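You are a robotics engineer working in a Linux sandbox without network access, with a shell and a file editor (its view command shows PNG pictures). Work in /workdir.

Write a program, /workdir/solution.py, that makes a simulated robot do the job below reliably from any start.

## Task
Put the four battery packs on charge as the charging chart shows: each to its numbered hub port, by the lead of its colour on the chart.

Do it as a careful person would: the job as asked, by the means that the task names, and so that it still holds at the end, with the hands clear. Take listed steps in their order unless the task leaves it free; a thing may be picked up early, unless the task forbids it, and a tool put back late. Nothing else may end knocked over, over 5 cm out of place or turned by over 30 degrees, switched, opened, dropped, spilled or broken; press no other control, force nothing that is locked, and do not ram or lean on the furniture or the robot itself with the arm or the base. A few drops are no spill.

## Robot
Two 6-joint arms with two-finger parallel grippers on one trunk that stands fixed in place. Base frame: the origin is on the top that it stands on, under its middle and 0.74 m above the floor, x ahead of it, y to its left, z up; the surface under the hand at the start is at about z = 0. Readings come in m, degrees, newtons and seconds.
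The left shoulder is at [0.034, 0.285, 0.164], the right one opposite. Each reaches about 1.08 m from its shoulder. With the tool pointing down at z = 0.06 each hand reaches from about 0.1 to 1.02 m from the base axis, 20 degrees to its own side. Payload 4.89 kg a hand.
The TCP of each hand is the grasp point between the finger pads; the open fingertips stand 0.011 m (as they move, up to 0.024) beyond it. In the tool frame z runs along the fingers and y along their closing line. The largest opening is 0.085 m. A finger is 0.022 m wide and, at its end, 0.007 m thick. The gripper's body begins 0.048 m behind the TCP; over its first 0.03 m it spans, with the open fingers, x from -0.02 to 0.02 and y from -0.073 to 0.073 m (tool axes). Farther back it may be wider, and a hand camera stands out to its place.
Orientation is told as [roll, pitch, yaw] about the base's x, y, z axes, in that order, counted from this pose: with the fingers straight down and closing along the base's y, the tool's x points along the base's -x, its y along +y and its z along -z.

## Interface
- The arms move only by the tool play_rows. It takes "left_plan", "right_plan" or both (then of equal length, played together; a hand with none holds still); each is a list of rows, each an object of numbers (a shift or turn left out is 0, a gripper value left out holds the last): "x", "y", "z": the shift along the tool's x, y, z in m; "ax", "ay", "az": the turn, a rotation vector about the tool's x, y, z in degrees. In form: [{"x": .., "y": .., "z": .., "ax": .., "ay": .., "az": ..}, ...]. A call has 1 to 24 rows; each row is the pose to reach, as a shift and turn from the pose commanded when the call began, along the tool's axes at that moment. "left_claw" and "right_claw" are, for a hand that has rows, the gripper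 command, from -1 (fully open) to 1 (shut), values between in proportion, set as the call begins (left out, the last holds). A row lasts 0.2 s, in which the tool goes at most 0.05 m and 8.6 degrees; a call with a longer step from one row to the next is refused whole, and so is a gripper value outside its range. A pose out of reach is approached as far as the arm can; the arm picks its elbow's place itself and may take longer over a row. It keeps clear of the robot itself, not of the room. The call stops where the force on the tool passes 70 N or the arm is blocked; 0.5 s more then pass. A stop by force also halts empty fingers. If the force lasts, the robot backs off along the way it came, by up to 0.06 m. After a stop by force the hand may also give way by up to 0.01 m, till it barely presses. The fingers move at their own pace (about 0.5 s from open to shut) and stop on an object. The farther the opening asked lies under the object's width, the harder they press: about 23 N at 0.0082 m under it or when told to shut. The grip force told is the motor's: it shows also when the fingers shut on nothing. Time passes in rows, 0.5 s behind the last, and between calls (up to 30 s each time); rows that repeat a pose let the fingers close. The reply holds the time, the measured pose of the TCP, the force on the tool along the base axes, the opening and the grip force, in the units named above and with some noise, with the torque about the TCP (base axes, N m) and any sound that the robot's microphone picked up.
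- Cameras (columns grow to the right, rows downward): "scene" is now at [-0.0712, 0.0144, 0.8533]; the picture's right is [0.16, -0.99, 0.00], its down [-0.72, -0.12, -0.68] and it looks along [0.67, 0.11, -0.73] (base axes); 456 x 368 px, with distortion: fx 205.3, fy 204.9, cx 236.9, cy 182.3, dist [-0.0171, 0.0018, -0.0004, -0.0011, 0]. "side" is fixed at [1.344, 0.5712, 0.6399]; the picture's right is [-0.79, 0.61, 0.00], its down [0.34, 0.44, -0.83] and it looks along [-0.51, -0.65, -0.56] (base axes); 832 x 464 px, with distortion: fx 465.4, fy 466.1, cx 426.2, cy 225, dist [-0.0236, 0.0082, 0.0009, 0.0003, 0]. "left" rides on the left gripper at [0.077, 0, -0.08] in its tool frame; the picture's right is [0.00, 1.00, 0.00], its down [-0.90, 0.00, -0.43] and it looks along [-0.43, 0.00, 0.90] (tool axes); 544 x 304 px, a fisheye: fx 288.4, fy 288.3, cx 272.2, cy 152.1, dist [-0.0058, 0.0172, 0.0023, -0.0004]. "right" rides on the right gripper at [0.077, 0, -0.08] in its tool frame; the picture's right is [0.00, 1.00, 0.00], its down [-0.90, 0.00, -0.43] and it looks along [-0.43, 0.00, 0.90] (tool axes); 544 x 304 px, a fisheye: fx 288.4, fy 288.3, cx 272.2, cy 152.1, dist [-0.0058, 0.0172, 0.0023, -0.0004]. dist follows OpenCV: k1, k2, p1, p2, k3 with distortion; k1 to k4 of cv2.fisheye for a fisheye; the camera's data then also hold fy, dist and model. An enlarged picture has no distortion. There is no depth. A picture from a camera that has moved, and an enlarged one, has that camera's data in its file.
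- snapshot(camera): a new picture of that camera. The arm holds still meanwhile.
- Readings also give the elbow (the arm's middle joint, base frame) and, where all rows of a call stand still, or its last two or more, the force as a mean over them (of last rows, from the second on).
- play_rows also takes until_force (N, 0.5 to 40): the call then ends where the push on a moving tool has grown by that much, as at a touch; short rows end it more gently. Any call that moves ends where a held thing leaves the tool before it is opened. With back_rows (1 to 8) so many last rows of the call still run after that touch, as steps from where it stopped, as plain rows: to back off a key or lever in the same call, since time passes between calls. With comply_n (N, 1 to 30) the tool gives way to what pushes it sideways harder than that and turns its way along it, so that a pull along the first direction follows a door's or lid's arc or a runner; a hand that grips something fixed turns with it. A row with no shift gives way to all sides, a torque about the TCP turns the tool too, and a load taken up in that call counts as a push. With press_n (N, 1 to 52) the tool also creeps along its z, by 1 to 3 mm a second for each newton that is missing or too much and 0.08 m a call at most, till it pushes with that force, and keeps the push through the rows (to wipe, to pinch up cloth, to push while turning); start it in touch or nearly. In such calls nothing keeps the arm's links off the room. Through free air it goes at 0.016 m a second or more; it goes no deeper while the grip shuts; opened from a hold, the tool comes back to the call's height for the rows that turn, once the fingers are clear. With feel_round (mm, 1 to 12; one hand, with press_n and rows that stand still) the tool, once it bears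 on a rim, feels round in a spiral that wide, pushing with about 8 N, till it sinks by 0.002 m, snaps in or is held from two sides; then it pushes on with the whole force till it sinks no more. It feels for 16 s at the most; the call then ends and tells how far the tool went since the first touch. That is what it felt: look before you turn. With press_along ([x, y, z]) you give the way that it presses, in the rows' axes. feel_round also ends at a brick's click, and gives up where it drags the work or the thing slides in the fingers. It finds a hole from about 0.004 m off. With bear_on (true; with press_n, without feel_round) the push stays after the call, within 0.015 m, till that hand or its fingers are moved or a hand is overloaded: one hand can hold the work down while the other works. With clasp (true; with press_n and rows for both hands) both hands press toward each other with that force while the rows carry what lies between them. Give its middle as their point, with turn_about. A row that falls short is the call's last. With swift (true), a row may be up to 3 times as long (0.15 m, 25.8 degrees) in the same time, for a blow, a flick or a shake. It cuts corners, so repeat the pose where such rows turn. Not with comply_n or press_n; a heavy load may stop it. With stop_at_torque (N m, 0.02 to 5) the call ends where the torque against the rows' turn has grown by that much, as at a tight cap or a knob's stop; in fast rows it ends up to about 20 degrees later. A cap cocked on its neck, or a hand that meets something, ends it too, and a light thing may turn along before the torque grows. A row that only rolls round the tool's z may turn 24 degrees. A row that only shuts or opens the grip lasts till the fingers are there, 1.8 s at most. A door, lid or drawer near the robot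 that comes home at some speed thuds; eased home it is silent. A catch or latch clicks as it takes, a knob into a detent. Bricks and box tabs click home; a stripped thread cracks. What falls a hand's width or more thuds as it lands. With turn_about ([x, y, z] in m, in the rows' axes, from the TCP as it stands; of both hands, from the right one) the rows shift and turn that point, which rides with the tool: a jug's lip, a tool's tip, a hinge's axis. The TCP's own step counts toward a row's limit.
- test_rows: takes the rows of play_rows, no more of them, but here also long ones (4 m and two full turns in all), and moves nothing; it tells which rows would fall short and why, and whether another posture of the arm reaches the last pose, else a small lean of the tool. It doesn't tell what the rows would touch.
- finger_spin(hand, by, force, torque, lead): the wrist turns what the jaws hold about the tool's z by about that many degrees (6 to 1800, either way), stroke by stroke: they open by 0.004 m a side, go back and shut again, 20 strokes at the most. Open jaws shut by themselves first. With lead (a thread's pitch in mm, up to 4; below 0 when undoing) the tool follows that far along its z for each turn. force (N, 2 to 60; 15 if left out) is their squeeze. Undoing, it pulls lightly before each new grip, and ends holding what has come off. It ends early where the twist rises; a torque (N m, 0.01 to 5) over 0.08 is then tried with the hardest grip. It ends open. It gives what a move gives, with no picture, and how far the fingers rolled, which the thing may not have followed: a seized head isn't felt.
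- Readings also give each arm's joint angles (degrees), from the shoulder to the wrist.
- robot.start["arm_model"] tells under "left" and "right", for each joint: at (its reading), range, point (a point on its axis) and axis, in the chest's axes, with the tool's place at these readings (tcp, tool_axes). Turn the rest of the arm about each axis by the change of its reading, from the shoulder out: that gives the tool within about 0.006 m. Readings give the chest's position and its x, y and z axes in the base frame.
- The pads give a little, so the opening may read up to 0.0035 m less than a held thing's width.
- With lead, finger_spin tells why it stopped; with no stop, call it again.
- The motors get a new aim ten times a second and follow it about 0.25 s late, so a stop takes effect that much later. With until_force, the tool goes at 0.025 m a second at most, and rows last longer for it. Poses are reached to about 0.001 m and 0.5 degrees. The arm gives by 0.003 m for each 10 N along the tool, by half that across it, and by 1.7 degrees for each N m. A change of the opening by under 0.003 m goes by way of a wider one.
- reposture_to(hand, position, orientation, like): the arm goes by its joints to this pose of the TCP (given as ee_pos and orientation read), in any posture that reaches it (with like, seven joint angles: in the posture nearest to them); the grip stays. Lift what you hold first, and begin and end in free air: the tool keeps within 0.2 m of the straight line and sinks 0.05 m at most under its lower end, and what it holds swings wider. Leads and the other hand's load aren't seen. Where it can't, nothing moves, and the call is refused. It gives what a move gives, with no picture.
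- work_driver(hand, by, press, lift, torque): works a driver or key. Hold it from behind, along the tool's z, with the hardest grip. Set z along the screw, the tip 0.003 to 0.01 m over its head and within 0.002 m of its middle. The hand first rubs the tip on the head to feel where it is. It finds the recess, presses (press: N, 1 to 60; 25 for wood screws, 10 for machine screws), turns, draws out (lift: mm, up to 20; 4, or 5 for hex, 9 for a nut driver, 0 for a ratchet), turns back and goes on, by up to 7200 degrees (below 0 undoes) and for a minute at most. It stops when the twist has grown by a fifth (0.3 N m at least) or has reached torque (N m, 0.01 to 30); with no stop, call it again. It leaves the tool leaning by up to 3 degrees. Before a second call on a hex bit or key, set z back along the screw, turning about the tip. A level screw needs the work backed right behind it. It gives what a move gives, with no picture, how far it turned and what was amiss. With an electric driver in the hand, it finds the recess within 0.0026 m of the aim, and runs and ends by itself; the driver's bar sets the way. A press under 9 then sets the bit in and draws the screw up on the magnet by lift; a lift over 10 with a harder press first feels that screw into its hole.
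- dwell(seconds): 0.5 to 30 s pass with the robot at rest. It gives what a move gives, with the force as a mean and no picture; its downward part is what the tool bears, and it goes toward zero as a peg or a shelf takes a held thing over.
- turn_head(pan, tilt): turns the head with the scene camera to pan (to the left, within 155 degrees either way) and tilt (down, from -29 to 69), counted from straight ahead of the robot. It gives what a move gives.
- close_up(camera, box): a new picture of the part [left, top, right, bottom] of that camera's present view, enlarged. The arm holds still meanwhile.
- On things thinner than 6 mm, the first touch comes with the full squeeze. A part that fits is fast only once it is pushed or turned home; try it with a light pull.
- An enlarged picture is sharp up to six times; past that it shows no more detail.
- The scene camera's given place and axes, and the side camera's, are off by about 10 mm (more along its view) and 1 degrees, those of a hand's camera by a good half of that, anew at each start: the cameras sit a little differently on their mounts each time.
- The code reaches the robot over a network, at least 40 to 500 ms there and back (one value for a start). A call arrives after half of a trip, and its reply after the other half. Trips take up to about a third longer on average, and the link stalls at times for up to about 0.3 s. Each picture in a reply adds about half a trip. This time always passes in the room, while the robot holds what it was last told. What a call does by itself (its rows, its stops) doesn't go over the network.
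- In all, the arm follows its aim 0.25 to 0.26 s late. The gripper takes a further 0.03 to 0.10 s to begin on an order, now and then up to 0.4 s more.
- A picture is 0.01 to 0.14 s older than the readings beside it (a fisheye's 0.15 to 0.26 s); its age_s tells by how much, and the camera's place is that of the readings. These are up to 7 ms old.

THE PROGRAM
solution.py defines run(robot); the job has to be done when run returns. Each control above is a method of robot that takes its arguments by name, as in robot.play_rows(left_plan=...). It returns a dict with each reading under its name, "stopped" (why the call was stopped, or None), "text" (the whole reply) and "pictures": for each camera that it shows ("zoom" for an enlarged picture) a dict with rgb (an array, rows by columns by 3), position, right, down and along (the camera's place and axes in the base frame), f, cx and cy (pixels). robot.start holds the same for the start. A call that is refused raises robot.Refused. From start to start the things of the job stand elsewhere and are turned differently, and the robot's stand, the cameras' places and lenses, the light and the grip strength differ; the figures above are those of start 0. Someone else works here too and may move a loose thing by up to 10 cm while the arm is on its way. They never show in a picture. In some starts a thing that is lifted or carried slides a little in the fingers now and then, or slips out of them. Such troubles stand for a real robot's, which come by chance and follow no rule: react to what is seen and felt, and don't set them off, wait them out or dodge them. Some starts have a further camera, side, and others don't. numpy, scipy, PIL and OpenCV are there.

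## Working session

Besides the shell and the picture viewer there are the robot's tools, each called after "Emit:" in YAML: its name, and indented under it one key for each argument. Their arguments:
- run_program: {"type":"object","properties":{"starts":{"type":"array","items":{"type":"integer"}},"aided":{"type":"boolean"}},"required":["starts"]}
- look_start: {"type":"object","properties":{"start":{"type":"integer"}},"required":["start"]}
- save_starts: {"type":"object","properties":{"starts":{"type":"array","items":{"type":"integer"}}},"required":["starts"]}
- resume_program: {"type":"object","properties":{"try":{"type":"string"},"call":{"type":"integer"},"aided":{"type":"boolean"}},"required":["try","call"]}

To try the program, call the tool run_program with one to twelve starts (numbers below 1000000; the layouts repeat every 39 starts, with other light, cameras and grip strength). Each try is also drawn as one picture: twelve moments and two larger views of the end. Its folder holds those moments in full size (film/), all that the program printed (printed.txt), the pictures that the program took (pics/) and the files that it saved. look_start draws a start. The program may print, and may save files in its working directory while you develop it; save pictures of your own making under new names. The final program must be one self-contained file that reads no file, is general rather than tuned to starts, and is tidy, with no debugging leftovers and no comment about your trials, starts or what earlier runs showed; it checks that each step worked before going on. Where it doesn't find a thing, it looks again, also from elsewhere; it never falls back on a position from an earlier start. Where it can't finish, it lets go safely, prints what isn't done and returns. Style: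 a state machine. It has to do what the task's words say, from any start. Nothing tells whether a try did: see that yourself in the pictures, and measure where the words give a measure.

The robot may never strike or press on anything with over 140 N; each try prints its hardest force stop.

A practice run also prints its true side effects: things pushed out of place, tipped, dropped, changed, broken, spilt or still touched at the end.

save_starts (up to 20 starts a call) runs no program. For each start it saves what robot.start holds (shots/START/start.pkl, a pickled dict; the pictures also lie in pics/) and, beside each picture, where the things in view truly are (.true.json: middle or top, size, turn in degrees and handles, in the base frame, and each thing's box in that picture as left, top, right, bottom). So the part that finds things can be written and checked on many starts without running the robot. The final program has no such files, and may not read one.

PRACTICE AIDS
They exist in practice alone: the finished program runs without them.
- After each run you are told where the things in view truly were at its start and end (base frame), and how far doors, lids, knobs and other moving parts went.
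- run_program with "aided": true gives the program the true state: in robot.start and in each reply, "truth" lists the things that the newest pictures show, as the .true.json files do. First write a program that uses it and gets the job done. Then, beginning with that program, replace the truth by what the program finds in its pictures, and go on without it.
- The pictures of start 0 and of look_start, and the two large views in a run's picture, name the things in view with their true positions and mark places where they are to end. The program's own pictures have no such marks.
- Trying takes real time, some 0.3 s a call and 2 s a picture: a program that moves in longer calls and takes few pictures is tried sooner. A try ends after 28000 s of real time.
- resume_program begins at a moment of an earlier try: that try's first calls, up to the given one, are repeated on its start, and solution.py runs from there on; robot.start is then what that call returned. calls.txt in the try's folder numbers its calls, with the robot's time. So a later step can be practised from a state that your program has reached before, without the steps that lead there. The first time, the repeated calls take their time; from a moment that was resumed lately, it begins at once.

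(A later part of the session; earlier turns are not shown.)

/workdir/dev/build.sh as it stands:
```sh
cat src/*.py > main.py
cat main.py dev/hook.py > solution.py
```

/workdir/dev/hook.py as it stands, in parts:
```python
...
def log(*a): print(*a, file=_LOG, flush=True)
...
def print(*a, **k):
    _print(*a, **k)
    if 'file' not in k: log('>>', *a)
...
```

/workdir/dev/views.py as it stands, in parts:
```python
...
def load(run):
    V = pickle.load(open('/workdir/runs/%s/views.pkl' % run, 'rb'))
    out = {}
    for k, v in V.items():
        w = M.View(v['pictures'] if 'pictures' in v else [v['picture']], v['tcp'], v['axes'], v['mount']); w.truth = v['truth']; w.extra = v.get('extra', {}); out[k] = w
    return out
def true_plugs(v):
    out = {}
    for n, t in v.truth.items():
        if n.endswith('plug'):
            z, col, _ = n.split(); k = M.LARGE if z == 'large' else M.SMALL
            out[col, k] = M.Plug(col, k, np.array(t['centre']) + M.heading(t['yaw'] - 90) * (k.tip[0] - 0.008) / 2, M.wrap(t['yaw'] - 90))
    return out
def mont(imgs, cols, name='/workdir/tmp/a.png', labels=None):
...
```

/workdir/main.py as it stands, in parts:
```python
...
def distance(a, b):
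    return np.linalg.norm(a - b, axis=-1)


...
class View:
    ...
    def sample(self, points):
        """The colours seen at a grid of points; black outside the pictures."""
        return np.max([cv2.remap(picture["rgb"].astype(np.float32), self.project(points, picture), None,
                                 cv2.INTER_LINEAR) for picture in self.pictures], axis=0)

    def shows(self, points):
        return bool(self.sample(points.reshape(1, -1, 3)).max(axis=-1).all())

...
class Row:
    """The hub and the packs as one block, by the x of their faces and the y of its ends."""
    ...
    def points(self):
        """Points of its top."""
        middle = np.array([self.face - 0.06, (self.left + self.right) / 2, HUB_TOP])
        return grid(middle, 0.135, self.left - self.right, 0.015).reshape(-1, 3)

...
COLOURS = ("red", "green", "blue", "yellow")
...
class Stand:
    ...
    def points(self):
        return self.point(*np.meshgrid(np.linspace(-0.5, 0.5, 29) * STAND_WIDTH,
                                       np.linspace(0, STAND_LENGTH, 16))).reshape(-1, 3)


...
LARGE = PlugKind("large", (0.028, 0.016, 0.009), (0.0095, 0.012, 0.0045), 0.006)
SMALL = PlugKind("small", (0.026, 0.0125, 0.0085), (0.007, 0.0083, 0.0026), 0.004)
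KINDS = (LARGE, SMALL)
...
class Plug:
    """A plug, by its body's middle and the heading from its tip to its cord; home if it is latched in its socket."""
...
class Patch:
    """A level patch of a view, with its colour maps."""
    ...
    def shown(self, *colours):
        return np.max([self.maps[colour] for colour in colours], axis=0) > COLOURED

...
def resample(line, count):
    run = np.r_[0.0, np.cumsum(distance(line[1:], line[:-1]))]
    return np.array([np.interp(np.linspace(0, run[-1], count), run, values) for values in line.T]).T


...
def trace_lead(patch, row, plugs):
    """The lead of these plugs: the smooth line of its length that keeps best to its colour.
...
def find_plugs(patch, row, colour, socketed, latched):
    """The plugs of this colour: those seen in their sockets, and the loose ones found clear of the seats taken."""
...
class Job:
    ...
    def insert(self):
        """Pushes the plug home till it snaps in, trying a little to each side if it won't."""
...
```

View /workdir/tmp/a.png

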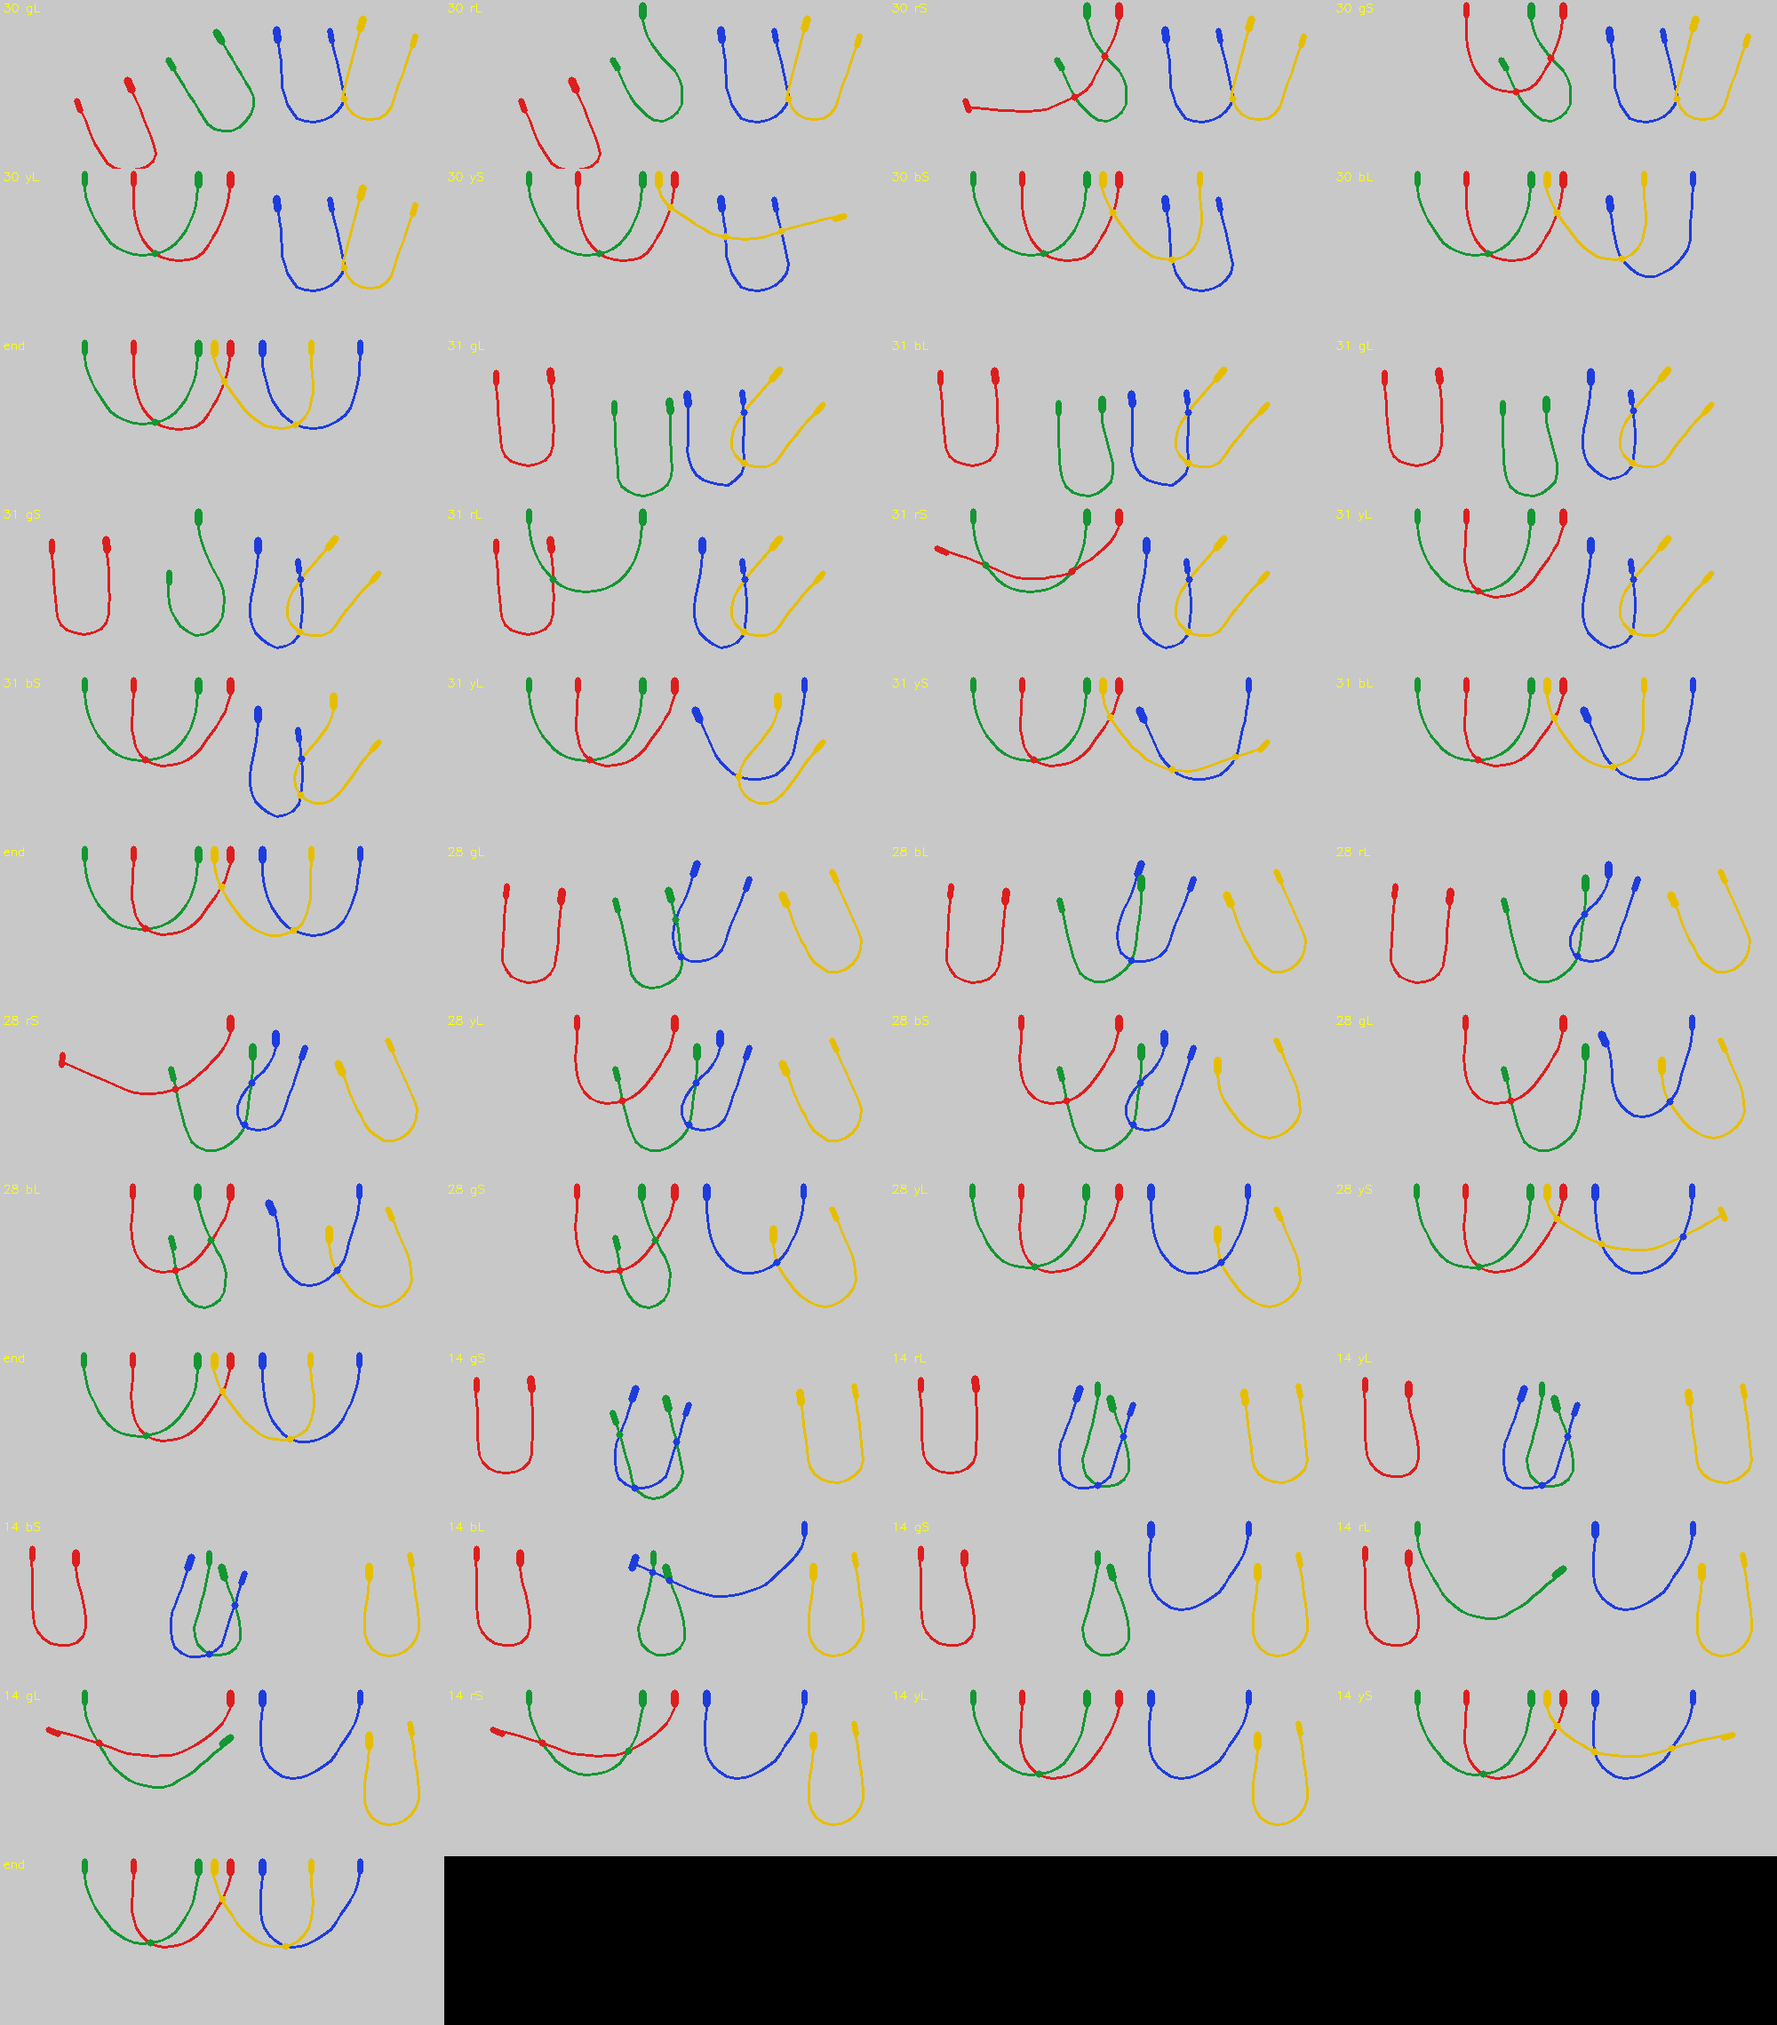

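```bash
cd /workdir && export OMP_NUM_THREADS=1 OPENBLAS_NUM_THREADS=1; cat > tmp/t_trace.py <<'EOF'
import sys, time, glob; sys.path.insert(0,'/workdir/dev')
from views import *
from main import *
SEAT = {('green', SMALL): -.31, ('red', SMALL): -.2, ('yellow', SMALL): .2, ('blue', SMALL): .31, ('green', LARGE): -.054, ('yellow', LARGE): -.018, ('red', LARGE): .018, ('blue', LARGE): .09}
bad = []; L = []
for run in sys.argv[1:]:
    V = load(run); hy = [float(l.split()[2] if l.split()[0] == '[' else l.split()[1]) for l in open('runs/%s/log.txt' % run) if "'A':" in l][0]
    row = Row(.73, hy - .36, hy + .36)
    for k, v in V.items():
        if 'overview' not in k: continue
        patch = Patch(v, np.array([.885, hy, .0045]), .45, 1.1, .001); T = true_plugs(v); lines = []; worst = 0
        for c in COLOURS:
            if (c, LARGE) not in T or (c, SMALL) not in T: continue
            if not v.shows(np.array([T[c, kk].middle + .025 * a * Y for kk in KINDS for a in (-1, 1)])): continue
            seats = [Plug(c, kk, np.array([.7305 + kk.body[0] / 2, hy + SEAT[c, kk], .028]), 0., True) for kk in KINDS if not T[c, kk].lying]
            t = time.time(); plugs = find_plugs(patch, row, c, seats, seats)
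            if not plugs: print(run, k, c, 'not found'); continue
            lead = trace_lead(patch, row, plugs); t = time.time() - t
            err = max(distance(p.middle, T[p.key].middle) for p in lead.plugs)
            if err > .006 or len(plugs) < 2: print(run, k, c, len(plugs), 'plug off by %.3f' % err); worst = max(worst, 1)
            pts = patch.points[patch.shown(c) & (patch.points[..., 0] > .80) & (patch.points[..., 0] < 1.04)][::5]; ln = resample(lead.line, 200)
            miss = (distance(pts[:, None], ln[None]).min(axis=1) > .022).mean() if len(pts) else 0
            L.append((distance(lead.line[1:], lead.line[:-1]).sum(), miss, t)); lines.append(lead.line); worst = max(worst, miss)
        if worst > .05:
            im = np.ascontiguousarray(v.sample(patch.points).astype(np.uint8))
            for line in lines:
                for p in np.int32(((resample(line, 60) - patch.points[0, 0]) / .001)[:, 1::-1]): cv2.circle(im, tuple(map(int, p)), 2, (0, 0, 0), -1)
            bad.append((worst, run[4:] + k[:4], cv2.resize(im[60:], None, fx=.55, fy=.55, interpolation=cv2.INTER_AREA)))
L = np.array(L); print(len(L), 'length', np.percentile(L[:, 0], [0, 5, 50, 95, 100]), 'miss>5%', (L[:, 1] > .05).sum(), 'time', L[:, 2].mean())
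bad.sort(key=lambda b: -b[0])
if bad: mont([b[2] for b in bad[:9]], 3, labels=['%s %.2f' % (b[1], b[0]) for b in bad[:9]])
EOF
timeout 550 python tmp/t_trace.py 019_start30 019_start14 | tail -30
```

```text
019_start14 522_overview green 2 plug off by 0.009
019_start14 526_overview green 2 plug off by 0.008
019_start14 561_overview green 2 plug off by 0.008
019_start14 565_overview green 2 plug off by 0.008
019_start14 598_overview green 2 plug off by 0.008
019_start14 602_overview green 2 plug off by 0.008
019_start14 662_overview green 1 plug off by 0.032
019_start14 666_overview green 1 plug off by 0.033
019_start14 670_overview green 1 plug off by 0.032
019_start14 674_overview green 1 plug off by 0.033
019_start14 698_overview green 1 plug off by 0.040
019_start14 717_overview green 1 plug off by 0.035
019_start14 721_overview green 1 plug off by 0.045
019_start14 725_overview green 1 plug off by 0.041
019_start14 736_overview green 1 plug off by 0.035
019_start14 740_overview green 1 plug off by 0.045
019_start14 744_overview green 1 plug off by 0.041
019_start14 759_overview green 1 plug off by 0.045
019_start14 763_overview green 1 plug off by 0.040
019_start14 778_overview green 1 plug off by 0.042
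019_start14 797_overview green 1 plug off by 0.035
019_start14 801_overview green 1 plug off by 0.045
019_start14 805_overview green 1 plug off by 0.041
019_start14 816_overview green 1 plug off by 0.035
019_start14 820_overview green 1 plug off by 0.044
019_start14 824_overview green 1 plug off by 0.041
019_start14 839_overview green 1 plug off by 0.045
019_start14 843_overview green 1 plug off by 0.041
019_start14 960_overview green 1 plug off by 0.035
369 length [0.13970325 0.43686848 0.46868116 0.47513291 0.4791424 ] miss>5% 26 time 1.0363248253902446
```

View /workdir/tmp/a.png

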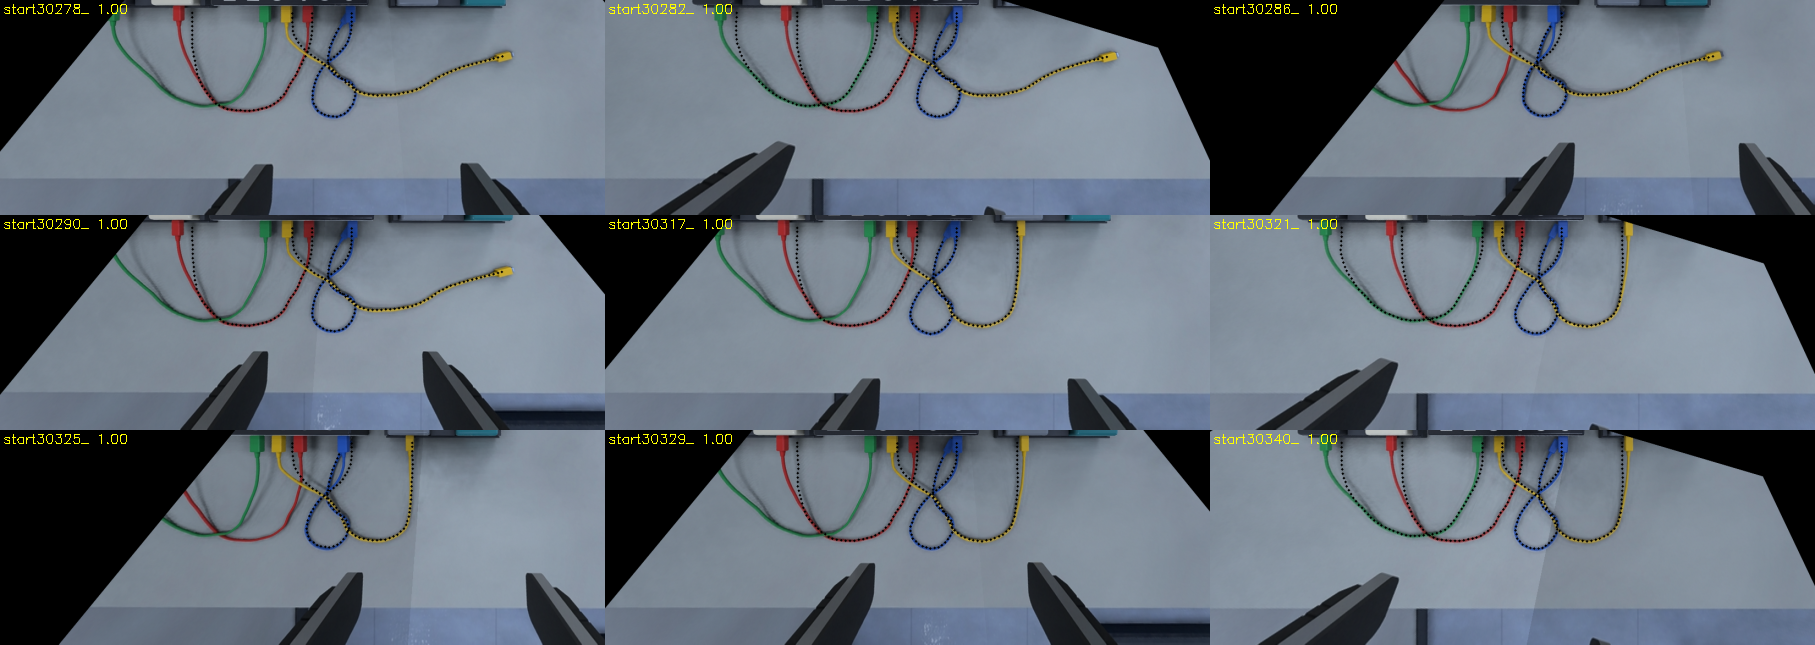

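```bash
cd /workdir && sh dev/build.sh && mkdir -p old/src_020 && cp src/*.py old/src_020/ && python -c "import solution" && rm -f log.txt
```

```text
(no output)
```

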